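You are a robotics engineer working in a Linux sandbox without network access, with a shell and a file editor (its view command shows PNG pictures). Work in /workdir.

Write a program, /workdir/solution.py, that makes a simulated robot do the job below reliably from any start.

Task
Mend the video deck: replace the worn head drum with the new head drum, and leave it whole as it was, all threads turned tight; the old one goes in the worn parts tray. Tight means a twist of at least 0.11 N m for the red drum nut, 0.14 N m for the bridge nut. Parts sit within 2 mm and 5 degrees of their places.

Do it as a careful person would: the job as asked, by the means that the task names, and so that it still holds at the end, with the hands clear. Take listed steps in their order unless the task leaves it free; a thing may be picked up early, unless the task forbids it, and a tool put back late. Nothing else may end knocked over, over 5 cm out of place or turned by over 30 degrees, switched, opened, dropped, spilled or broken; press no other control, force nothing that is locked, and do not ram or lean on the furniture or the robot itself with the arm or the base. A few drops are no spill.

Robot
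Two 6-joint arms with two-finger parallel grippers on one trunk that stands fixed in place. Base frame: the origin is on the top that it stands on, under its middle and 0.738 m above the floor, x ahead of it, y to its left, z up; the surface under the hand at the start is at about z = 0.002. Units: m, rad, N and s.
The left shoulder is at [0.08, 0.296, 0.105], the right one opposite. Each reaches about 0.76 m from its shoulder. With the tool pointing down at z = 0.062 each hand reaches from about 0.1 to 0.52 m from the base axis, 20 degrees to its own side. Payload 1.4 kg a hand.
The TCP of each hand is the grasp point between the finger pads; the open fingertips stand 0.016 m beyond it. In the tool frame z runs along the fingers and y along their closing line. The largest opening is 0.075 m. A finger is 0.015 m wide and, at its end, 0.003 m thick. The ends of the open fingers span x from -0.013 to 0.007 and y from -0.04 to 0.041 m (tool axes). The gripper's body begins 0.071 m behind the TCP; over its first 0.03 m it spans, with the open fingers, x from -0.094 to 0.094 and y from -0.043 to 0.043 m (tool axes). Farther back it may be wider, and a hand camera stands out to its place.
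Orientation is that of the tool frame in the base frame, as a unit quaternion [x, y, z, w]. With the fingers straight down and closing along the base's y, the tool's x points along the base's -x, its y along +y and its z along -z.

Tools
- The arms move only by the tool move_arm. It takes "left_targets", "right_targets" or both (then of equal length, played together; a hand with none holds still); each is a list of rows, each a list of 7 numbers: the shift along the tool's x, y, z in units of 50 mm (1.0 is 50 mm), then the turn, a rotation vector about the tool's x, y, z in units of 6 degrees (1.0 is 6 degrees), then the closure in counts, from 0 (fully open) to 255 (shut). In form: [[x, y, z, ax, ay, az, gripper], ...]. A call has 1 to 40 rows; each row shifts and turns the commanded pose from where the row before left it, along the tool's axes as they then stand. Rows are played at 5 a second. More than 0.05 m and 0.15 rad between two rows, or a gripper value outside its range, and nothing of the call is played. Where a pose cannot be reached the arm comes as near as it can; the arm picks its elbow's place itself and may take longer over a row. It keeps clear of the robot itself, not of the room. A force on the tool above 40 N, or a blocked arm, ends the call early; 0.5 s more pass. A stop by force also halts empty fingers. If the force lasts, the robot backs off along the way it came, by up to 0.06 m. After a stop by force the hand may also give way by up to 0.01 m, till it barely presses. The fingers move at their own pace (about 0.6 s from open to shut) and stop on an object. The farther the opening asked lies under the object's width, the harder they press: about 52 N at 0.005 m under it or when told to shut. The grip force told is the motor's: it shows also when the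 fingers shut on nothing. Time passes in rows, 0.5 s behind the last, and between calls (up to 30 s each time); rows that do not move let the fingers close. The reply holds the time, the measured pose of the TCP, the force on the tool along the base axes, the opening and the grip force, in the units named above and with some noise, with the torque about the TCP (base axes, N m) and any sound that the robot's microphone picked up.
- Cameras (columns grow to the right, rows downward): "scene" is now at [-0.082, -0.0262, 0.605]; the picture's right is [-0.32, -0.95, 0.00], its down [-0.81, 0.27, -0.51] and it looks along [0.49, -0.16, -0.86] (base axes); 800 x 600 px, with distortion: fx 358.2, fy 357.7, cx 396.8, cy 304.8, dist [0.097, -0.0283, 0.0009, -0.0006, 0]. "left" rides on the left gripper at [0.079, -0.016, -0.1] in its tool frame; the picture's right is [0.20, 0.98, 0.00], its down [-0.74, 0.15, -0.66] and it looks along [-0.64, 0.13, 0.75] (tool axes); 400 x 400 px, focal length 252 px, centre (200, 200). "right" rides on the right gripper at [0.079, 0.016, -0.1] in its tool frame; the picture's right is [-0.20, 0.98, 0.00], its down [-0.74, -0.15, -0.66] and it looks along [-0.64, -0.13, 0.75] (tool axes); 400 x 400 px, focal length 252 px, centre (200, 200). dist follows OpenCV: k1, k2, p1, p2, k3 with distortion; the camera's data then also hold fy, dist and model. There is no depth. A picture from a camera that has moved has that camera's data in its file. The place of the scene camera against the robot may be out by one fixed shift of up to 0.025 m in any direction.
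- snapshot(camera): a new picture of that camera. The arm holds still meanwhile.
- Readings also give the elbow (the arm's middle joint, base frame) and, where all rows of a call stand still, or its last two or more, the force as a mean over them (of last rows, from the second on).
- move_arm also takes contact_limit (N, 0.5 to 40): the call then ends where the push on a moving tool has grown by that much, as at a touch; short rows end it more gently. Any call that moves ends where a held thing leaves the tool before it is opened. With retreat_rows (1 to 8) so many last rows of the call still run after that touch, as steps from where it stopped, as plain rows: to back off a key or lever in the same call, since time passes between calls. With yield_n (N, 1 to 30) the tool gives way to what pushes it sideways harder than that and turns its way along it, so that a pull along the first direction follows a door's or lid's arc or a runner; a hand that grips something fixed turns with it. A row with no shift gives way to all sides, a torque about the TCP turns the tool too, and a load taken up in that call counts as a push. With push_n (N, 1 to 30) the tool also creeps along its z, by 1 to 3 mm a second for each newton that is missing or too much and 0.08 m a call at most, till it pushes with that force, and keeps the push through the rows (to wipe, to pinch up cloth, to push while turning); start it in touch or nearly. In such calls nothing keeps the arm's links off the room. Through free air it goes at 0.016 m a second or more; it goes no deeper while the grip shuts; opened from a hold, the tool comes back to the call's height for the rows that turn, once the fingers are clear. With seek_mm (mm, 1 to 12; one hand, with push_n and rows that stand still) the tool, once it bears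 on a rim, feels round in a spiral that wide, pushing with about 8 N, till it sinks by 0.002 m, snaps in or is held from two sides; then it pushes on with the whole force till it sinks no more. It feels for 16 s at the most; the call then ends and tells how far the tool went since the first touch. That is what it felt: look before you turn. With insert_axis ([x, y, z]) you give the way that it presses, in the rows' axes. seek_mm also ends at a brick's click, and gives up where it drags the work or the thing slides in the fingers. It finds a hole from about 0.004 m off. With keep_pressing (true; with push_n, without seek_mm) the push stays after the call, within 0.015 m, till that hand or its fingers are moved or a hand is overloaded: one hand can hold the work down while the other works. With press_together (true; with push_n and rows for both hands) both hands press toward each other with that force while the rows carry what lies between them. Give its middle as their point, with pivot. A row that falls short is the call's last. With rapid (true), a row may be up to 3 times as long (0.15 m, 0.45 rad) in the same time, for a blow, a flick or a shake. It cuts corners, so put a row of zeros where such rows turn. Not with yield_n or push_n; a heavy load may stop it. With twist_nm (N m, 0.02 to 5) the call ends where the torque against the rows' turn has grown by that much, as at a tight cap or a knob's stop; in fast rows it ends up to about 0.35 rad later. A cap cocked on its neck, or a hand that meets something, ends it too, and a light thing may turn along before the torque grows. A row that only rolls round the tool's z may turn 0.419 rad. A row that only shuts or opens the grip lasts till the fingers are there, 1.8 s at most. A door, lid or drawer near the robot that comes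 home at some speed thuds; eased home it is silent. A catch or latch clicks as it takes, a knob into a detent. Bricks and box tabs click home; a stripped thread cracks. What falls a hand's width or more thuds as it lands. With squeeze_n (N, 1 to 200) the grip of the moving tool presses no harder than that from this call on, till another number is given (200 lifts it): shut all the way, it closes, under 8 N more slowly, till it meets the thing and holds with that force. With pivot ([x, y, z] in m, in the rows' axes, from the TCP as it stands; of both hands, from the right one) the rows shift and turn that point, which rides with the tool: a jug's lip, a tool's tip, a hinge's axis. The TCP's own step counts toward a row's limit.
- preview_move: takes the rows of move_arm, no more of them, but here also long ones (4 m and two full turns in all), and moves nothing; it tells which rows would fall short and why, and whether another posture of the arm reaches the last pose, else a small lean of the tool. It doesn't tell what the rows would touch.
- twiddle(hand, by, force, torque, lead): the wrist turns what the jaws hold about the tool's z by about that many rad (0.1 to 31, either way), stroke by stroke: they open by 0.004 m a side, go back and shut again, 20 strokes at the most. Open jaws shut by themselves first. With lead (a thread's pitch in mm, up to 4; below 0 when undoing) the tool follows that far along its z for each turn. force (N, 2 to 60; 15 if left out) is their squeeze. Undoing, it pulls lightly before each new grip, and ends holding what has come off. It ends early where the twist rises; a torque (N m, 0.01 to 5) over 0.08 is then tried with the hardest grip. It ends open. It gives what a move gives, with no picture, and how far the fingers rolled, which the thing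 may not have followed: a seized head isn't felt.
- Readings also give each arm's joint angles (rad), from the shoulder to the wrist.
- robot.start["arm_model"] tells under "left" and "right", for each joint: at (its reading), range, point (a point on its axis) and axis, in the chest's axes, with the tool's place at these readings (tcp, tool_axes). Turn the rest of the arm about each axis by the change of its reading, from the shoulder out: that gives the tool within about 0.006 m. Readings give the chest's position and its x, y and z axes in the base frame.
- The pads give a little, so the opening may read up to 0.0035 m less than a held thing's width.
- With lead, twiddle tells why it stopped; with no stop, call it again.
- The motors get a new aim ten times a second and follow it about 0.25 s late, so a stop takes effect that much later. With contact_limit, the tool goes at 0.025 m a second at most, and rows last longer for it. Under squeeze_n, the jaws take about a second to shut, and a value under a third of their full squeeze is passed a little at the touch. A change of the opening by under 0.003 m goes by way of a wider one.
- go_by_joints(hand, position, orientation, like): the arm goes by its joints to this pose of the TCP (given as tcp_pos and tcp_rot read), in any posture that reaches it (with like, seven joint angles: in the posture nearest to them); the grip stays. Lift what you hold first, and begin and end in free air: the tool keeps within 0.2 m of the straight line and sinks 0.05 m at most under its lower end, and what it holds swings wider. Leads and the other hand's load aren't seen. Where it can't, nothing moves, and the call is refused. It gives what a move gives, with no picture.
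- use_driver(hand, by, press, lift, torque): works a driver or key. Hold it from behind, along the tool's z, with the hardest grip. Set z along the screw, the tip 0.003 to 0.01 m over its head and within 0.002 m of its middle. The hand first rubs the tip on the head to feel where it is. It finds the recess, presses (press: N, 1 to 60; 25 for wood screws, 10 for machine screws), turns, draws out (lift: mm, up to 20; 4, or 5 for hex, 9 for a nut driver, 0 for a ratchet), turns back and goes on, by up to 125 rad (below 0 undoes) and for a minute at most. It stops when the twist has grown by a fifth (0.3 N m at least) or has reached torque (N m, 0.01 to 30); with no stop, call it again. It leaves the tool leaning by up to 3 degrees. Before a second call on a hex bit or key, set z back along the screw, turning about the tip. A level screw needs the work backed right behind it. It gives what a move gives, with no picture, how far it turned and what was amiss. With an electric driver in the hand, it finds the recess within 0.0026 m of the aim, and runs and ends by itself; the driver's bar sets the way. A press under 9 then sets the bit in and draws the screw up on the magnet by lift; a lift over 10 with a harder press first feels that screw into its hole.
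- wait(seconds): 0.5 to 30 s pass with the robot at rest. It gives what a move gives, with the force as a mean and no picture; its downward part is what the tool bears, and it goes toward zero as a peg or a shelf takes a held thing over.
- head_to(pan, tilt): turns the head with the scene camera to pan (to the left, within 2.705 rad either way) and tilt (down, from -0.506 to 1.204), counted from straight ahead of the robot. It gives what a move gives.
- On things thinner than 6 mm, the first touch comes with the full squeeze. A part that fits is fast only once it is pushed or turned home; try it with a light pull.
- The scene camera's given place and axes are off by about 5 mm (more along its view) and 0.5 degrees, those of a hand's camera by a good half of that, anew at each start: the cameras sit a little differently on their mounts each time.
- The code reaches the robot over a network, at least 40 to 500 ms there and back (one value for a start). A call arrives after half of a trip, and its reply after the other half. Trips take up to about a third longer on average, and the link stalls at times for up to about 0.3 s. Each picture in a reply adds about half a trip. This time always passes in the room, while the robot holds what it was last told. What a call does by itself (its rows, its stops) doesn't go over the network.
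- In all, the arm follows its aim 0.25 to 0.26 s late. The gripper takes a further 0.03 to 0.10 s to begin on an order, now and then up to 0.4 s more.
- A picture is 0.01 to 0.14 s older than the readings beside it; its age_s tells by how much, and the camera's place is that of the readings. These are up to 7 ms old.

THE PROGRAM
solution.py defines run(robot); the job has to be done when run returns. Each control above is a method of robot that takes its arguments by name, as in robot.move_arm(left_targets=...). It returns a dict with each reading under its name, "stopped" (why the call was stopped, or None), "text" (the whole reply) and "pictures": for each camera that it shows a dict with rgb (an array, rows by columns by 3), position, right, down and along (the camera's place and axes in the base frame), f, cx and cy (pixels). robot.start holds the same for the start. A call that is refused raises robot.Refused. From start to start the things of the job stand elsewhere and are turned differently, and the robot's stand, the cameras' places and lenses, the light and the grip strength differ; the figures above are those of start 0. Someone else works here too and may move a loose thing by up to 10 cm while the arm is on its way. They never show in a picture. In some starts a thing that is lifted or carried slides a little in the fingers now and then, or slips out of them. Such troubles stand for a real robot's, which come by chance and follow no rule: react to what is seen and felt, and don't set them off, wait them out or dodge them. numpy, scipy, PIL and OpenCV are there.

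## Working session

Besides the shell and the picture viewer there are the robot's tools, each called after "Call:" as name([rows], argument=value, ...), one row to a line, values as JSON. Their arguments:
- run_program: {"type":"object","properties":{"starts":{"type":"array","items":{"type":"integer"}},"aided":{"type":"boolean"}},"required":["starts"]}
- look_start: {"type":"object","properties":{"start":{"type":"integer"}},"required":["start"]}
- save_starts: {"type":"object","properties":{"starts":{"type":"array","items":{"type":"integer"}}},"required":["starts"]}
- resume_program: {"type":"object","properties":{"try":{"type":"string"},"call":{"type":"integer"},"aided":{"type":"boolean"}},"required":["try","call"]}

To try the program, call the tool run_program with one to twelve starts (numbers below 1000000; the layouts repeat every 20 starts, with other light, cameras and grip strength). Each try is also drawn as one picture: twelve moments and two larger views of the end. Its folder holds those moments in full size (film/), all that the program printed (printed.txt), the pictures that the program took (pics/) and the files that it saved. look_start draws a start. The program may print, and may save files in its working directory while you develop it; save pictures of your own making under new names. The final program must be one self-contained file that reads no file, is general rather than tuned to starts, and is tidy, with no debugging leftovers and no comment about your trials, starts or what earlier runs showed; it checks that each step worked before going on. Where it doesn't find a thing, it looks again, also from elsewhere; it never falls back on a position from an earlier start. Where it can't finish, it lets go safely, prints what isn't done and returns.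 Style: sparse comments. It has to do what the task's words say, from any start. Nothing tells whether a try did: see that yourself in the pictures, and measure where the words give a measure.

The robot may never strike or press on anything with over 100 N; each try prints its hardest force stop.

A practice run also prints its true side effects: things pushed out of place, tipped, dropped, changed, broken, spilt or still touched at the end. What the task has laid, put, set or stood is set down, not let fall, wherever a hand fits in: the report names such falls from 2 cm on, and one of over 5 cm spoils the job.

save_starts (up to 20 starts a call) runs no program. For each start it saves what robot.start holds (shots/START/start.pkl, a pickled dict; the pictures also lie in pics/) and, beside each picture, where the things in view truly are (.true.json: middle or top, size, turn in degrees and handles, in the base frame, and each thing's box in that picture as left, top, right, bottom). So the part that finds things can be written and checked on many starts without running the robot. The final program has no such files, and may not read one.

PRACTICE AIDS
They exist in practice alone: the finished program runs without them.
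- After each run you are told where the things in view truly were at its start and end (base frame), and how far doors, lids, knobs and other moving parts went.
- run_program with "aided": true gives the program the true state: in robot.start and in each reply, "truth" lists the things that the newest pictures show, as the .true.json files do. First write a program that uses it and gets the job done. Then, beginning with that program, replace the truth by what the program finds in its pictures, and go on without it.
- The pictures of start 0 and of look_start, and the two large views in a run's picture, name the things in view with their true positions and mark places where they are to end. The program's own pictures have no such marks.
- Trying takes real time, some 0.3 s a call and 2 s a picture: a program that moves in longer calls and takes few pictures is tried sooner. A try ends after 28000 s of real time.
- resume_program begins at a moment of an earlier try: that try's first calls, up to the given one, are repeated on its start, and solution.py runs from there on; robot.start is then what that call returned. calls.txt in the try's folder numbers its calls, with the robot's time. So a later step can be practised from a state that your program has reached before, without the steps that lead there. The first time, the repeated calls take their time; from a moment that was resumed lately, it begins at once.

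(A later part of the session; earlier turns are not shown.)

Call:
run_program(starts=[43,41,42,44,45,47,48,50,51,53,55,56], aided=true)

```text
start 43: the program ran to its end; ended at 2068 s after 696 calls; force stops 0; side effects: none; picture: runs/023_start43/film.png
truly, at the start (base frame, m): video deck middle [0.413, -0.254, 0.056], turned -34.0 degrees; new head drum middle [0.704, -0.327, 0.019], turned 38.0 degrees; drum rotor middle [0.427, -0.233, 0.071], turned -34.0 degrees; earth bridge middle [0.427, -0.233, 0.097], turned -34.0 degrees; red drum nut middle [0.427, -0.233, 0.083], turned -34.0 degrees; bridge nut middle [0.374, -0.198, 0.11], turned -34.0 degrees; bridge nut middle [0.48, -0.269, 0.11], turned -34.0 degrees; worn head drum middle [0.427, -0.233, 0.055], turned -34.0 degrees; worn parts tray top [0.227, -0.09, 0.006], turned -70.0 degrees; drum pad middle [0.641, -0.32, 0.007], turned -17.0 degrees; worn parts tray middle [0.227, -0.09, 0.017], turned -70.0 degrees; video deck leaflet middle [0.617, -0.013, 0.135], turned -49.0 degrees
truly, at the end (base frame, m): video deck middle [0.413, -0.255, 0.056], turned -34.0 degrees; new head drum middle [0.504, -0.257, 0.057], turned 113.0 degrees; drum rotor middle [0.382, -0.287, 0.035], turned 58.0 degrees; earth bridge middle [0.409, -0.271, 0.041], turned -33.0 degrees; red drum nut middle [0.491, -0.043, 0.014], turned -71.0 degrees; bridge nut middle [0.325, -0.371, 0.007], turned 22.0 degrees; bridge nut middle [0.453, -0.313, 0.037], turned -20.0 degrees; worn head drum middle [0.287, -0.425, 0.011], turned -10.0 degrees; worn parts tray top [0.227, -0.09, 0.006], turned -70.0 degrees; worn parts tray middle [0.227, -0.09, 0.017], turned -70.0 degrees; drum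 pad middle [0.641, -0.32, 0.007], turned -17.0 degrees; video deck leaflet middle [0.617, -0.013, 0.135], turned -49.0 degrees
['first :a place is out of reach', 'second:a place is out of reach', 'bridge:the fingers cannot get at the bridge', 'drum n:ok', 'rotor:a place is out of reach', 'worn h:a place is out of reach', 'new he:ok']
mishaps: ['injected slip call 69', 'a place is out of reach call 83', 'a place is out of reach call 89', 'injected slip call 121', 'a place is out of reach call 135', 'a place is out of reach call 141', 'injected slip call 160', 'the fingers cannot get at the bridge call 182', 'the fingers cannot get at the bridge call 204', 'injected slip call 240', 'injected slip call 321', 'a place is out of reach call 423', 'a place is out of reach call 429', 'injected slip call 457', 'the fingers missed the worn head drum call 512', 'a place is out of reach call 574', 'the fingers missed the new head drum call 649']

start 41: the program ran to its end; ended at 1335 s after 492 calls; force stops 0; side effects: none; picture: runs/023_start41/film.png
truly, at the start (base frame, m): video deck middle [0.407, -0.25, 0.056], turned -60.0 degrees; new head drum middle [0.542, -0.39, 0.022], turned -114.0 degrees; drum rotor middle [0.429, -0.237, 0.071], turned -60.0 degrees; earth bridge middle [0.429, -0.237, 0.097], turned -60.0 degrees; red drum nut middle [0.429, -0.237, 0.083], turned -60.0 degrees; bridge nut middle [0.397, -0.182, 0.11], turned -60.0 degrees; bridge nut middle [0.461, -0.293, 0.11], turned -60.0 degrees; worn head drum middle [0.429, -0.237, 0.055], turned -60.0 degrees; worn parts tray top [0.266, -0.004, 0.006], turned -64.0 degrees; drum pad middle [0.588, -0.391, 0.007], turned -74.0 degrees; worn parts tray middle [0.266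, -0.004, 0.017], turned -64.0 degrees; video deck leaflet middle [0.557, 0.052, 0.135], turned -49.0 degrees
truly, at the end (base frame, m): 
['first :a place is out of reach', 'second:the fingers cannot get at the second bridge nut', 'bridge:a place is out of reach', 'drum n:a place is out of reach', 'rotor:ok', 'worn h:a place is out of reach', 'new he:ok']
mishaps: ['injected slip call 72', 'a place is out of reach call 86', 'a place is out of reach call 92', 'injected slip call 125', 'the fingers cannot get at the second bridge nut call 147', 'the fingers cannot get at the second bridge nut call 169', 'injected slip call 190', 'a place is out of reach call 228', 'a place is out of reach call 234', 'injected slip call 271', 'a place is out of reach call 285', 'a place is out of reach call 291', 'injected slip call 310', 'the rotor found no footing call 366', 'injected slip call 401', 'a place is out of reach call 415', 'a place is out of reach call 421']

start 42: the program ran to its end; ended at 1558 s after 582 calls; force stops 2, the hardest at 40 N; side effects: none; picture: runs/023_start42/film.png
truly, at the start (base frame, m): video deck middle [0.396, -0.248, 0.056], turned -58.0 degrees; new head drum middle [0.337, -0.454, 0.011], turned 13.0 degrees; drum rotor middle [0.417, -0.235, 0.071], turned -58.0 degrees; earth bridge middle [0.417, -0.235, 0.097], turned -58.0 degrees; red drum nut middle [0.417, -0.235, 0.083], turned -58.0 degrees; bridge nut middle [0.383, -0.18, 0.11], turned -58.0 degrees; bridge nut middle [0.451, -0.289, 0.11], turned -58.0 degrees; worn head drum middle [0.417, -0.235, 0.055], turned -58.0 degrees; worn parts tray top [0.26, -0.028, 0.006], turned -60.0 degrees; drum pad middle [0.552, -0.413, 0.007], turned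 -45.0 degrees; video deck leaflet middle [0.642, -0.137, 0.135], turned -40.0 degrees; worn parts tray middle [0.26, -0.028, 0.017], turned -60.0 degrees
truly, at the end (base frame, m): video deck middle [0.396, -0.248, 0.056], turned -58.0 degrees; new head drum middle [0.168, -0.508, 0.011], turned 50.0 degrees; drum rotor middle [0.427, -0.277, 0.042], turned -79.0 degrees; earth bridge middle [0.258, -0.49, 0.006], turned -80.0 degrees; red drum nut middle [0.288, -0.5, 0.012], turned -6.0 degrees; bridge nut middle [0.326, -0.328, 0.009], turned -29.0 degrees; bridge nut middle [0.284, -0.393, 0.007], turned 38.0 degrees; worn head drum middle [0.435, -0.445, 0.013], turned 31.0 degrees; worn parts tray top [0.26, -0.028, 0.006], turned -60.0 degrees; worn parts tray middle [0.26, -0.028, 0.017], turned -60.0 degrees; drum pad middle [0.552, -0.413, 0.007], turned -45.0 degrees
['first :a place is out of reach', 'second:the second bridge nut has been moved', 'bridge:ok', 'drum n:a place is out of reach', 'rotor:the arm stopped: stopped in row 1 (right hand): the force on the tool passed its limit at 40 N (the readings are from after the stop); the commanded pose is now the measured one', 'worn h:ok', 'new he:ok']
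mishaps: ['injected slip call 67', 'a place is out of reach call 81', 'a place is out of reach call 87', 'injected slip call 119', 'the second bridge nut is not where it was laid call 164', 'the second bridge nut has been moved call 174', 'injected slip call 195', 'injected slip call 272', 'the fingers missed the drum nut call 319', 'a place is out of reach call 333', 'injected slip call 353', 'the arm stopped: stopped in row 3 (right hand): the force on the tool passed its limit at 40 N (the readings are from after the stop); the commanded pose is now the measured one call 380', 'the arm stopped: stopped in row 1 (right hand): the force on the tool passed its limit at 40 N (the readings are from after the stop); the commanded pose is now the measured one call 428', 'injected slip call 452']

start 44: the program ran to its end; ended at 1910 s after 787 calls; force stops 0; side effects: deck worn was dropped, not set down; picture: runs/023_start44/film.png
truly, at the start (base frame, m): video deck middle [0.42, -0.255, 0.056], turned -51.0 degrees; new head drum middle [0.498, -0.531, 0.013], turned -160.0 degrees; drum rotor middle [0.439, -0.239, 0.071], turned -51.0 degrees; earth bridge middle [0.439, -0.239, 0.097], turned -51.0 degrees; red drum nut middle [0.439, -0.239, 0.083], turned -51.0 degrees; bridge nut middle [0.399, -0.189, 0.11], turned -51.0 degrees; bridge nut middle [0.479, -0.289, 0.11], turned -51.0 degrees; worn head drum middle [0.439, -0.239, 0.055], turned -51.0 degrees; worn parts tray top [0.289, 0.007, 0.006], turned -28.0 degrees; drum pad middle [0.552, -0.413, 0.007], turned -45.0 degrees; worn parts tray middle [0.289, 0.007, 0.017], turned -28.0 degrees; video deck leaflet middle [0.671, -0.142, 0.135], turned -48.0 degrees
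truly, at the end (base frame, m): video deck middle [0.42, -0.255, 0.056], turned -51.0 degrees; new head drum middle [0.373, -0.546, 0.011], turned -130.0 degrees; drum rotor middle [0.456, -0.316, 0.031], turned -72.0 degrees; earth bridge middle [0.29, -0.465, 0.006], turned -6.0 degrees; red drum nut middle [0.353, -0.618, 0.012], turned 126.0 degrees; bridge nut middle [0.332, -0.383, 0.009], turned 148.0 degrees; bridge nut middle [0.274, -0.393, 0.007], turned 3.0 degrees; worn head drum middle [0.289, -0.538, 0.011], turned -108.0 degrees; worn parts tray top [0.289, 0.007, 0.006], turned -28.0 degrees; drum pad middle [0.552, -0.413, 0.007], turned -45.0 degrees; worn parts tray middle [0.289, 0.007, 0.017], turned -28.0 degrees
['first :ok', 'second:ok', 'bridge:ok', 'drum n:the fingers missed the drum nut', 'rotor:a place is out of reach', 'worn h:ok', 'new he:ok']
mishaps: ['injected slip call 69', 'injected slip call 144', 'injected slip call 333', 'injected slip call 412', 'the fingers missed the drum nut call 518', 'the fingers missed the drum nut call 566', 'injected slip call 585', 'the fingers missed the rotor call 641', 'a place is out of reach call 647', 'injected slip call 668', 'the new head drum found no footing call 773']

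start 45: the program ran to its end; ended at 1878 s after 741 calls; force stops 0; side effects: deck rotor on the floor; deck worn was dropped, not set down; picture: runs/023_start45/film.png
truly, at the start (base frame, m): video deck middle [0.412, -0.239, 0.056], turned -52.0 degrees; new head drum middle [0.658, -0.338, 0.013], turned 59.0 degrees; drum rotor middle [0.432, -0.224, 0.071], turned -52.0 degrees; earth bridge middle [0.432, -0.224, 0.097], turned -52.0 degrees; red drum nut middle [0.432, -0.224, 0.083], turned -52.0 degrees; bridge nut middle [0.393, -0.173, 0.11], turned -52.0 degrees; bridge nut middle [0.471, -0.275, 0.11], turned -52.0 degrees; worn head drum middle [0.432, -0.224, 0.055], turned -52.0 degrees; worn parts tray top [0.2, -0.088, 0.006], turned -15.0 degrees; drum pad middle [0.552, -0.413, 0.007], turned -45.0 degrees; video deck leaflet middle [0.563, -0.037, 0.135], turned -42.0 degrees; worn parts tray middle [0.2, -0.088, 0.017], turned -15.0 degrees
truly, at the end (base frame, m): video deck middle [0.412, -0.239, 0.056], turned -53.0 degrees; new head drum middle [0.442, -0.443, 0.013], turned 65.0 degrees; earth bridge middle [0.314, -0.451, 0.006], turned -60.0 degrees; red drum nut middle [0.444, -0.268, 0.033], turned -145.0 degrees; bridge nut middle [0.333, -0.355, 0.009], turned 18.0 degrees; bridge nut middle [0.451, -0.311, 0.037], turned -46.0 degrees; worn head drum middle [0.284, -0.558, 0.011], turned -123.0 degrees; worn parts tray top [0.2, -0.088, 0.006], turned -15.0 degrees; drum pad middle [0.552, -0.413, 0.007], turned -45.0 degrees; worn parts tray middle [0.2, -0.088, 0.017], turned -15.0 degrees; video deck leaflet middle [0.563, -0.037, 0.135], turned -42.0 degrees
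['first :ok', 'second:the fingers missed the second bridge nut', 'bridge:ok', 'drum n:the fingers cannot get at the drum nut', 'rotor:a place is out of reach', 'worn h:there is no room for the worn head drum', 'new he:ok']
mishaps: ['injected slip call 69', 'injected slip call 161', 'the fingers missed the second bridge nut call 208', 'the fingers missed the second bridge nut call 255', 'injected slip call 275', 'injected slip call 353', 'the fingers missed the drum nut call 400', 'the fingers cannot get at the drum nut call 422', 'injected slip call 441', 'a place is out of reach call 551', 'a place is out of reach call 557', 'injected slip call 580', 'the worn head drum found no footing call 636', 'there is no room for the worn head drum call 639', 'the arm stopped: stopped in row 30 (right hand): the held thing left the tool; the commanded pose is now the measured one call 696']

start 47: the program ran to its end; ended at 1491 s after 608 calls; force stops 0; side effects: deck worn was dropped, not set down; picture: runs/023_start47/film.png
truly, at the start (base frame, m): video deck middle [0.424, -0.238, 0.056], turned -71.0 degrees; new head drum middle [0.385, -0.516, 0.011], turned 176.0 degrees; drum rotor middle [0.447, -0.229, 0.071], turned -71.0 degrees; earth bridge middle [0.447, -0.229, 0.097], turned -71.0 degrees; red drum nut middle [0.447, -0.229, 0.083], turned -71.0 degrees; bridge nut middle [0.426, -0.169, 0.11], turned -71.0 degrees; bridge nut middle [0.468, -0.29, 0.11], turned -71.0 degrees; worn head drum middle [0.447, -0.229, 0.055], turned -71.0 degrees; worn parts tray top [0.243, -0.077, 0.006], turned -50.0 degrees; drum pad middle [0.552, -0.413, 0.007], turned -45.0 degrees; worn parts tray middle [0.243, -0.077, 0.017], turned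 -50.0 degrees; video deck leaflet middle [0.592, -0.053, 0.135], turned -44.0 degrees
truly, at the end (base frame, m): video deck middle [0.42, -0.242, 0.056], turned -72.0 degrees; new head drum middle [0.284, -0.45, 0.011], turned 49.0 degrees; drum rotor middle [0.433, -0.602, 0.005], turned 9.0 degrees; earth bridge middle [0.404, -0.349, 0.032], turned -23.0 degrees; red drum nut middle [0.277, -0.361, 0.009], turned -173.0 degrees; bridge nut middle [0.332, -0.365, 0.009], turned 4.0 degrees; bridge nut middle [0.414, -0.305, 0.033], turned 11.0 degrees; worn head drum middle [0.303, -0.377, 0.015], turned -118.0 degrees; worn parts tray top [0.243, -0.077, 0.006], turned -50.0 degrees; worn parts tray middle [0.243, -0.077, 0.017], turned -50.0 degrees; drum pad middle [0.552, -0.413, 0.007], turned -45.0 degrees; video deck leaflet middle [0.592, -0.053, 0.135], turned -44.0 degrees
['first :a place is out of reach', 'second:the arm stopped: stopped in row 1 (right hand): the held thing left the tool; the commanded pose is now the measured one', 'bridge:the fingers missed the bridge', 'drum n:a place is out of reach', 'rotor:the rotor found no footing', 'worn h:a place is out of reach', 'new he:a place is out of reach']
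mishaps: ['injected slip call 75', 'a place is out of reach call 81', 'a place is out of reach call 87', 'injected slip call 118', 'the fingers missed the second bridge nut call 165', 'the arm stopped: stopped in row 1 (right hand): the held thing left the tool; the commanded pose is now the measured one call 212', 'injected slip call 235', 'the fingers missed the bridge call 268', 'the fingers missed the bridge call 297', 'injected slip call 333', 'a place is out of reach call 339', 'a place is out of reach call 345', 'injected slip call 365', 'the rotor found no footing call 405', 'the rotor found no footing call 415', 'injected slip call 438', 'the fingers missed the worn head drum call 517', 'a place is out of reach call 523', 'a place is out of reach call 598', 'a place is out of reach call 604']

start 48: the program ran to its end; ended at 2247 s after 888 calls; force stops 1, the hardest at 40 N; side effects: none; picture: runs/023_start48/film.png
truly, at the start (base frame, m): video deck middle [0.42, -0.242, 0.056], turned -70.0 degrees; drum rotor middle [0.443, -0.234, 0.071], turned -70.0 degrees; earth bridge middle [0.443, -0.234, 0.097], turned -70.0 degrees; red drum nut middle [0.443, -0.234, 0.083], turned -70.0 degrees; bridge nut middle [0.422, -0.173, 0.11], turned -70.0 degrees; bridge nut middle [0.465, -0.294, 0.11], turned -70.0 degrees; worn head drum middle [0.443, -0.234, 0.055], turned -70.0 degrees; worn parts tray top [0.256, -0.063, 0.006], turned -31.0 degrees; drum pad middle [0.562, -0.417, 0.007], turned -47.0 degrees; worn parts tray middle [0.256, -0.063, 0.017], turned -31.0 degrees; video deck leaflet middle [0.576, -0.013, 0.135], turned -42.0 degrees
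truly, at the end (base frame, m): video deck middle [0.42, -0.243, 0.056], turned -70.0 degrees; new head drum middle [0.49, -0.29, 0.058], turned 106.0 degrees; drum rotor middle [0.315, -0.37, 0.005], turned -92.0 degrees; earth bridge middle [0.413, -0.307, 0.041], turned -26.0 degrees; red drum nut middle [0.309, -0.453, 0.007], turned -12.0 degrees; bridge nut middle [0.402, -0.165, 0.033], turned 52.0 degrees; bridge nut middle [0.369, -0.547, 0.011], turned -43.0 degrees; worn head drum middle [0.273, -0.44, 0.018], turned 82.0 degrees; worn parts tray top [0.253, -0.061, 0.006], turned -30.0 degrees; video deck leaflet middle [0.576, -0.013, 0.135], turned -42.0 degrees; worn parts tray middle [0.253, -0.061, 0.017], turned -30.0 degrees; drum pad middle [0.562, -0.42, 0.007], turned -47.0 degrees
['first :the fingers missed the first bridge nut', 'second:the fingers missed the second bridge nut', 'bridge:a place is out of reach', 'drum n:the arm stopped: out of reach', 'rotor:ok', 'worn h:a place is out of reach', 'new he:a place is out of reach']
mishaps: ['injected slip call 68', 'the fingers missed the first bridge nut call 115', 'the fingers missed the first bridge nut call 162', 'injected slip call 195', 'the fingers missed the second bridge nut call 301', 'the fingers missed the second bridge nut call 349', 'injected slip call 369', 'the fingers missed the bridge call 424', 'a place is out of reach call 494', 'injected slip call 531', 'the arm stopped: stopped in row 1 (right hand): the force on the tool passed its limit at 40 N (the readings are from after the stop); the commanded pose is now the measured one call 578', 'the arm stopped: out of reach call 581', 'injected slip call 601', 'injected slip call 667', 'a place is out of reach call 681', 'a place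 is out of reach call 687', 'the new head drum is not where it was laid call 843', 'a place is out of reach call 884']

start 50: the program ran to its end; ended at 1037 s after 399 calls; force stops 0; side effects: deck worn was dropped, not set down; picture: runs/023_start50/film.png
truly, at the start (base frame, m): video deck middle [0.325, -0.251, 0.056], turned -34.0 degrees; new head drum middle [0.477, -0.433, 0.018], turned -13.0 degrees; drum rotor middle [0.339, -0.23, 0.071], turned -34.0 degrees; earth bridge middle [0.339, -0.23, 0.097], turned -34.0 degrees; red drum nut middle [0.339, -0.23, 0.083], turned -34.0 degrees; bridge nut middle [0.286, -0.194, 0.11], turned -34.0 degrees; bridge nut middle [0.392, -0.266, 0.11], turned -34.0 degrees; worn head drum middle [0.339, -0.23, 0.055], turned -34.0 degrees; worn parts tray top [0.192, -0.072, 0.006], turned -45.0 degrees; drum pad middle [0.516, -0.377, 0.007], turned -45.0 degrees; worn parts tray middle [0.192, -0.072, 0.017], turned -45.0 degrees; video deck leaflet middle [0.606, -0.056, 0.135], turned -43.0 degrees
truly, at the end (base frame, m): video deck middle [0.325, -0.251, 0.056], turned -34.0 degrees; new head drum middle [0.231, -0.502, 0.011], turned -69.0 degrees; drum rotor middle [0.327, -0.312, 0.044], turned 33.0 degrees; earth bridge middle [0.299, -0.388, 0.022], turned 9.0 degrees; red drum nut middle [0.199, -0.62, 0.012], turned 86.0 degrees; bridge nut middle [0.305, -0.264, 0.033], turned 17.0 degrees; bridge nut middle [0.255, -0.46, 0.007], turned -54.0 degrees; worn head drum middle [0.331, -0.291, 0.055], turned -39.0 degrees; worn parts tray top [0.192, -0.072, 0.006], turned -45.0 degrees; drum pad middle [0.516, -0.377, 0.007], turned -45.0 degrees; worn parts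 tray middle [0.192, -0.072, 0.017], turned -45.0 degrees; video deck leaflet middle [0.606, -0.056, 0.135], turned -43.0 degrees
['first :a place is out of reach', 'second:a place is out of reach', 'bridge:a place is out of reach', 'drum n:a place is out of reach', 'rotor:a place is out of reach', 'worn h:a place is out of reach', 'new he:ok']
mishaps: ['injected slip call 66', 'a place is out of reach call 80', 'a place is out of reach call 86', 'injected slip call 120', 'a place is out of reach call 134', 'a place is out of reach call 140', 'injected slip call 159', 'a place is out of reach call 173', 'a place is out of reach call 179', 'injected slip call 216', 'a place is out of reach call 230', 'a place is out of reach call 236', 'injected slip call 256', 'a place is out of reach call 270', 'a place is out of reach call 276', 'injected slip call 299', 'a place is out of reach call 313', 'a place is out of reach call 319', 'the new head drum found no footing call 384']

start 51: the program ran to its end; ended at 1678 s after 763 calls; force stops 0; side effects: none; picture: runs/023_start51/film.png
truly, at the start (base frame, m): video deck middle [0.402, -0.188, 0.056], turned -45.0 degrees; new head drum middle [0.579, -0.315, 0.023], turned -26.0 degrees; drum rotor middle [0.419, -0.17, 0.071], turned -45.0 degrees; earth bridge middle [0.419, -0.17, 0.097], turned -45.0 degrees; red drum nut middle [0.419, -0.17, 0.083], turned -45.0 degrees; bridge nut middle [0.374, -0.125, 0.11], turned -45.0 degrees; bridge nut middle [0.465, -0.215, 0.11], turned -45.0 degrees; worn head drum middle [0.419, -0.17, 0.055], turned -45.0 degrees; worn parts tray top [0.153, -0.071, 0.006], turned -41.0 degrees; drum pad middle [0.546, -0.317, 0.007], turned -52.0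 degrees; video deck leaflet middle [0.583, -0.047, 0.135], turned -43.0 degrees; worn parts tray middle [0.153, -0.071, 0.017], turned -41.0 degrees
truly, at the end (base frame, m): video deck middle [0.402, -0.188, 0.056], turned -45.0 degrees; new head drum middle [0.579, -0.315, 0.023], turned -26.0 degrees; drum rotor middle [0.436, -0.221, 0.031], turned -57.0 degrees; earth bridge middle [0.299, -0.547, 0.077], turned -109.0 degrees; red drum nut middle [0.343, -0.32, 0.009], turned 39.0 degrees; worn head drum middle [0.283, -0.425, 0.011], turned 34.0 degrees; worn parts tray top [0.153, -0.071, 0.006], turned -41.0 degrees; drum pad middle [0.546, -0.317, 0.007], turned -52.0 degrees; video deck leaflet middle [0.583, -0.047, 0.135], turned -43.0 degrees; worn parts tray middle [0.153, -0.071, 0.017], turned -41.0 degrees
['first :a place is out of reach', 'second:a place is out of reach', 'bridge:a place is out of reach', 'drum n:ok', 'rotor:the fingers missed the rotor', 'worn h:ok', 'new he:a place is out of reach']
mishaps: ['injected slip call 70', 'a place is out of reach call 84', 'a place is out of reach call 90', 'injected slip call 122', 'the fingers missed the second bridge nut call 228', 'a place is out of reach call 251', 'injected slip call 272', 'a place is out of reach call 402', 'a place is out of reach call 408', 'injected slip call 448', 'injected slip call 531', 'the fingers missed the rotor call 602', 'the fingers missed the rotor call 649', 'injected slip call 677', 'the worn head drum found no footing call 723', 'a place is out of reach call 743', 'a place is out of reach call 751', 'a place is out of reach call 759']

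start 53: the program ran to its end; ended at 1061 s after 412 calls; force stops 0; side effects: deck worn was dropped, not set down; picture: runs/023_start53/film.png
truly, at the start (base frame, m): video deck middle [0.347, -0.277, 0.056], turned -34.0 degrees; new head drum middle [0.485, -0.472, 0.013], turned -137.0 degrees; drum rotor middle [0.361, -0.256, 0.071], turned -34.0 degrees; earth bridge middle [0.361, -0.256, 0.097], turned -34.0 degrees; bridge nut middle [0.308, -0.22, 0.11], turned -34.0 degrees; bridge nut middle [0.414, -0.293, 0.11], turned -36.0 degrees; worn head drum middle [0.361, -0.256, 0.055], turned -34.0 degrees; worn parts tray top [0.135, -0.125, 0.006], turned -57.0 degrees; drum pad middle [0.516, -0.378, 0.007], turned -45.0 degrees; video deck leaflet middle [0.514, -0.044, 0.135], turned -38.0 degrees; worn parts tray middle [0.135, -0.125, 0.017], turned -57.0 degrees
truly, at the end (base frame, m): video deck middle [0.347, -0.277, 0.056], turned -35.0 degrees; new head drum middle [0.216, -0.491, 0.011], turned 135.0 degrees; drum rotor middle [0.287, -0.423, 0.011], turned -36.0 degrees; earth bridge middle [0.313, -0.403, 0.01], turned -23.0 degrees; bridge nut middle [0.319, -0.287, 0.033], turned 39.0 degrees; bridge nut middle [0.299, -0.374, 0.01], turned -35.0 degrees; worn head drum middle [0.311, -0.332, 0.046], turned -10.0 degrees; worn parts tray top [0.135, -0.125, 0.006], turned -57.0 degrees; drum pad middle [0.516, -0.378, 0.007], turned -45.0 degrees; video deck leaflet middle [0.514, -0.044, 0.135], turned -38.0 degrees; worn parts tray middle [0.135, -0.125, 0.017], turned -57.0 degrees
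['first :a place is out of reach', 'second:a place is out of reach', 'bridge:a place is out of reach', 'drum n:a place is out of reach', 'rotor:a place is out of reach', 'worn h:a place is out of reach', 'new he:ok']
mishaps: ['injected slip call 71', 'a place is out of reach call 85', 'a place is out of reach call 91', 'injected slip call 125', 'a place is out of reach call 139', 'a place is out of reach call 145', 'injected slip call 166', 'a place is out of reach call 180', 'a place is out of reach call 186', 'injected slip call 223', 'a place is out of reach call 237', 'a place is out of reach call 243', 'injected slip call 263', 'a place is out of reach call 277', 'a place is out of reach call 283', 'injected slip call 308', 'a place is out of reach call 322', 'a place is out of reach call 328', 'the new head drum found no footing call 396']

start 55: the program ran to its end; ended at 2096 s after 902 calls; force stops 0; side effects: none; picture: runs/023_start55/film.png
truly, at the start (base frame, m): video deck middle [0.415, -0.253, 0.056], turned -33.0 degrees; new head drum middle [0.643, -0.369, 0.013], turned -141.0 degrees; drum rotor middle [0.429, -0.232, 0.071], turned -33.0 degrees; earth bridge middle [0.429, -0.232, 0.097], turned -33.0 degrees; red drum nut middle [0.428, -0.232, 0.083], turned -33.0 degrees; bridge nut middle [0.375, -0.198, 0.11], turned -33.0 degrees; bridge nut middle [0.482, -0.267, 0.11], turned -33.0 degrees; worn head drum middle [0.429, -0.232, 0.055], turned -33.0 degrees; worn parts tray top [0.185, -0.122, 0.006], turned -51.0 degrees; drum pad middle [0.552, -0.413, 0.007], turned -45.0 degrees; video deck leaflet middle [0.61, -0.104, 0.135], turned -41.0 degrees; worn parts tray middle [0.185, -0.122, 0.017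], turned -51.0 degrees
truly, at the end (base frame, m): video deck middle [0.414, -0.254, 0.056], turned -32.0 degrees; new head drum middle [0.239, -0.496, 0.011], turned 168.0 degrees; drum rotor middle [0.343, -0.643, 0.021], turned 133.0 degrees; earth bridge middle [0.318, -0.452, 0.006], turned -27.0 degrees; red drum nut middle [0.454, -0.271, 0.038], turned -150.0 degrees; bridge nut middle [0.292, -0.37, 0.008], turned 110.0 degrees; bridge nut middle [0.381, -0.426, 0.009], turned -76.0 degrees; worn head drum middle [0.43, -0.441, 0.013], turned -107.0 degrees; worn parts tray top [0.185, -0.122, 0.006], turned -51.0 degrees; drum pad middle [0.56, -0.416, 0.007], turned -44.0 degrees; worn parts tray middle [0.185, -0.122, 0.017], turned -51.0 degrees
['first :ok', 'second:the fingers missed the second bridge nut', 'bridge:ok', 'drum n:the fingers missed the drum nut', 'rotor:a place is out of reach', 'worn h:ok', 'new he:ok']
mishaps: ['injected slip call 69', 'injected slip call 159', 'the fingers missed the second bridge nut call 207', 'the fingers missed the second bridge nut call 255', 'injected slip call 277', 'injected slip call 367', 'the fingers missed the drum nut call 414', 'the fingers missed the drum nut call 461', 'injected slip call 484', 'the fingers missed the rotor call 587', 'a place is out of reach call 593', 'injected slip call 617']

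start 56: the program ran to its end; ended at 1155 s after 389 calls; force stops 0; side effects: none; picture: runs/023_start56/film.png
truly, at the start (base frame, m): video deck middle [0.367, -0.21, 0.056], turned -44.0 degrees; new head drum middle [0.361, -0.459, 0.012], turned -65.0 degrees; drum rotor middle [0.385, -0.192, 0.071], turned -44.0 degrees; earth bridge middle [0.385, -0.192, 0.097], turned -44.0 degrees; red drum nut middle [0.385, -0.192, 0.083], turned -44.0 degrees; bridge nut middle [0.339, -0.147, 0.11], turned -44.0 degrees; bridge nut middle [0.431, -0.236, 0.11], turned -44.0 degrees; worn head drum middle [0.385, -0.192, 0.055], turned -44.0 degrees; worn parts tray top [0.164, -0.067, 0.006], turned -63.0 degrees; drum pad middle [0.516, -0.378, 0.007], turned -45.0 degrees; video deck leaflet middle [0.618, -0.132, 0.135], turned -48.0 degrees; worn parts tray middle [0.164, -0.067, 0.017], turned -63.0 degrees
truly, at the end (base frame, m): video deck middle [0.367, -0.21, 0.056], turned -44.0 degrees; new head drum middle [0.399, -0.249, 0.053], turned -93.0 degrees; drum rotor middle [0.34, -0.34, 0.022], turned 114.0 degrees; earth bridge middle [0.347, -0.388, 0.01], turned -25.0 degrees; red drum nut middle [0.324, -0.264, 0.038], turned 152.0 degrees; bridge nut middle [0.309, -0.298, 0.013], turned 143.0 degrees; bridge nut middle [0.334, -0.351, 0.011], turned 25.0 degrees; worn head drum middle [0.263, -0.416, 0.011], turned -121.0 degrees; worn parts tray top [0.164, -0.067, 0.006], turned -63.0 degrees; drum pad middle [0.516, -0.378, 0.007], turned -45.0 degrees; worn parts tray middle [0.164, -0.067, 0.017], turned -63.0 degrees; video deck leaflet middle [0.618, -0.132, 0.135], turned -48.0 degrees
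['first :a place is out of reach', 'second:a place is out of reach', 'bridge:a place is out of reach', 'drum n:a place is out of reach', 'rotor:a place is out of reach', 'worn h:a place is out of reach', 'new he:ok']
mishaps: ['injected slip call 68', 'a place is out of reach call 82', 'a place is out of reach call 88', 'injected slip call 120', 'a place is out of reach call 134', 'a place is out of reach call 140', 'injected slip call 159', 'a place is out of reach call 173', 'a place is out of reach call 179', 'injected slip call 215', 'a place is out of reach call 229', 'a place is out of reach call 235', 'injected slip call 257', 'a place is out of reach call 271', 'a place is out of reach call 277', 'injected slip call 300', 'a place is out of reach call 314', 'a place is out of reach call 320']
```

```bash
cd /workdir && ls && wc -l src/*.py && cat mk.sh && cat e15.py
```

```text
arm0.py
arm1.py
ba0.py
ba1.py
ba2.py
ba3.py
ba4.py
ba5.py
c0.pkl
dv.py
e1.py
e10.py
e11.py
e12.py
e13.py
e14.py
e15.py
e2.py
e3.py
e4.py
e5.py
e6.py
e7.py
e8.py
e9.py
ed.py
f0.py
f1.py
f2.py
fp.json
gs.py
h0.py
h1.py
it1.pkl
k1.pkl
k1.py
k2.py
k3.py
kin.py
lib0.py
m0.py
m1.py
main.py
mk.sh
old_solution.py
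p0.json
p1.json
p19.py
p2.json
p20.py
p21.py
p22.py
p23.py
p24.py
p25.py
p3.json
pics
pv.py
runs
shots
sm.py
solution.py
src
src_018
src_021
start0
summ.py
t1.py
t10.py
t11.py
t12.py
t13.py
t14.py
t15.py
t16.py
t17.py
t18.py
t2.py
t3.py
t4.py
t5.py
t6.py
t7.py
t8.py
t9.py
tl.py
v
vis0.py
vw.py
x0.py
  497 src/a_vision.py
  286 src/b_arm.py
  792 src/c_job.py
  100 src/dev.py
 1675 total
#!/bin/bash
# usage: mk.sh final | mk.sh "RESUME=None;LAST=99" [extra.py]
cd /workdir; cat src/a_vision.py src/b_arm.py src/c_job.py > main.py
if [ "$1" = final ]; then cp main.py solution.py; else ( cat main.py src/dev.py; echo "RESUME=None;LAST=99;SKIP=();TRIES=4"; echo "$1"; shift; cat "$@" /dev/null ) > solution.py; fi
python3 -c "import solution"
ARMED = [0]; RNG = [None]
_play2 = Arm.play
def play2(self, commands, closures=None, **o):
    j = J[0]
    if ARMED[0] and j.carried and len(commands) > 11 and not closures:
        ARMED[0] = 0; part = j.carried
        high = [k for k, c in enumerate(commands[:-2]) if c[2, 3] > 135 and k > 1]
        k = int(RNG[0].choice(high)); say('DROP', part.name, 'row', k, 'of', len(commands))
        try: _play2(self, commands[:k + 3], [255] * k + [closure_for(min(75, part.width + 8))] * 3)
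        except Mishap: pass
        self.goal = self.at; self.go(self.goal); self.jaws(5)
        raise Mishap('injected slip')
    return _play2(self, commands, closures, **o)
Arm.play = play2
_hunt = Job.hunt
def hunt2(self, part):
    n = len(LOG); r = _hunt(self, part)
    key = {'first bridge nut': 'bridge nut', 'second bridge nut': 'bridge nut', 'drum nut': 'red drum nut', 'rotor': 'drum rotor', 'bridge': 'earth bridge'}.get(part.name, part.name)
    seen = {tuple(np.round(t['centre'], 2)): (np.array(t['centre']) * 1000, t['tilt']) for e in LOG[n:] for t in e['truth'] or [] if t['name'] == key and 'centre' in t}
    say('HUNT', part.name, r, f'pics {n}-{len(LOG)-1}', r and f'{apply(part.pose, part.middle)} t{tilt(part.pose):.0f} seated {part.seated}', 'TRUE', *[f'{c} t{t}' for c, t in seen.values()])
    return r
Job.hunt = hunt2
def extra(job):
    global HUNTING_GROUNDS
    HUNTING_GROUNDS = HUNTING_GROUNDS[:4]
    RNG[0] = np.random.default_rng(int(abs(job.arm.robot.start['right_tcp_pos'][0]) * 1e5) + SEED); out = []
    def again(part):
        job.take(part); job.arm.travel(shift(job.deck @ part.seat @ inv(job.held), UP * (150 - part.seat[2, 3] - 16))); job.park(part)
    for k, part in enumerate(job.covers + [job.worn, job.new]):
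        print(f'=== STEP {20 + k} {part.name} call {CALLS[0]} t {job.arm.reading["time_s"]}'); keep(job, 20 + k)
        ARMED[0] = 1; first = [True]
        def step():
            if part is job.new and first.pop() if first else False: again(part)
            job.set_aside(part)
        m = job.attempt(step, 3); ARMED[0] = 0
        out.append(f'{part.name[:6]}:{"ok" if not m else m}')
        if m:
            if part.seated: break
            job.attempt(job.recover, 1)
            if job.carried: job.release()
    print('=== RESULT', out); print(out, file=sys.__stdout__)
```

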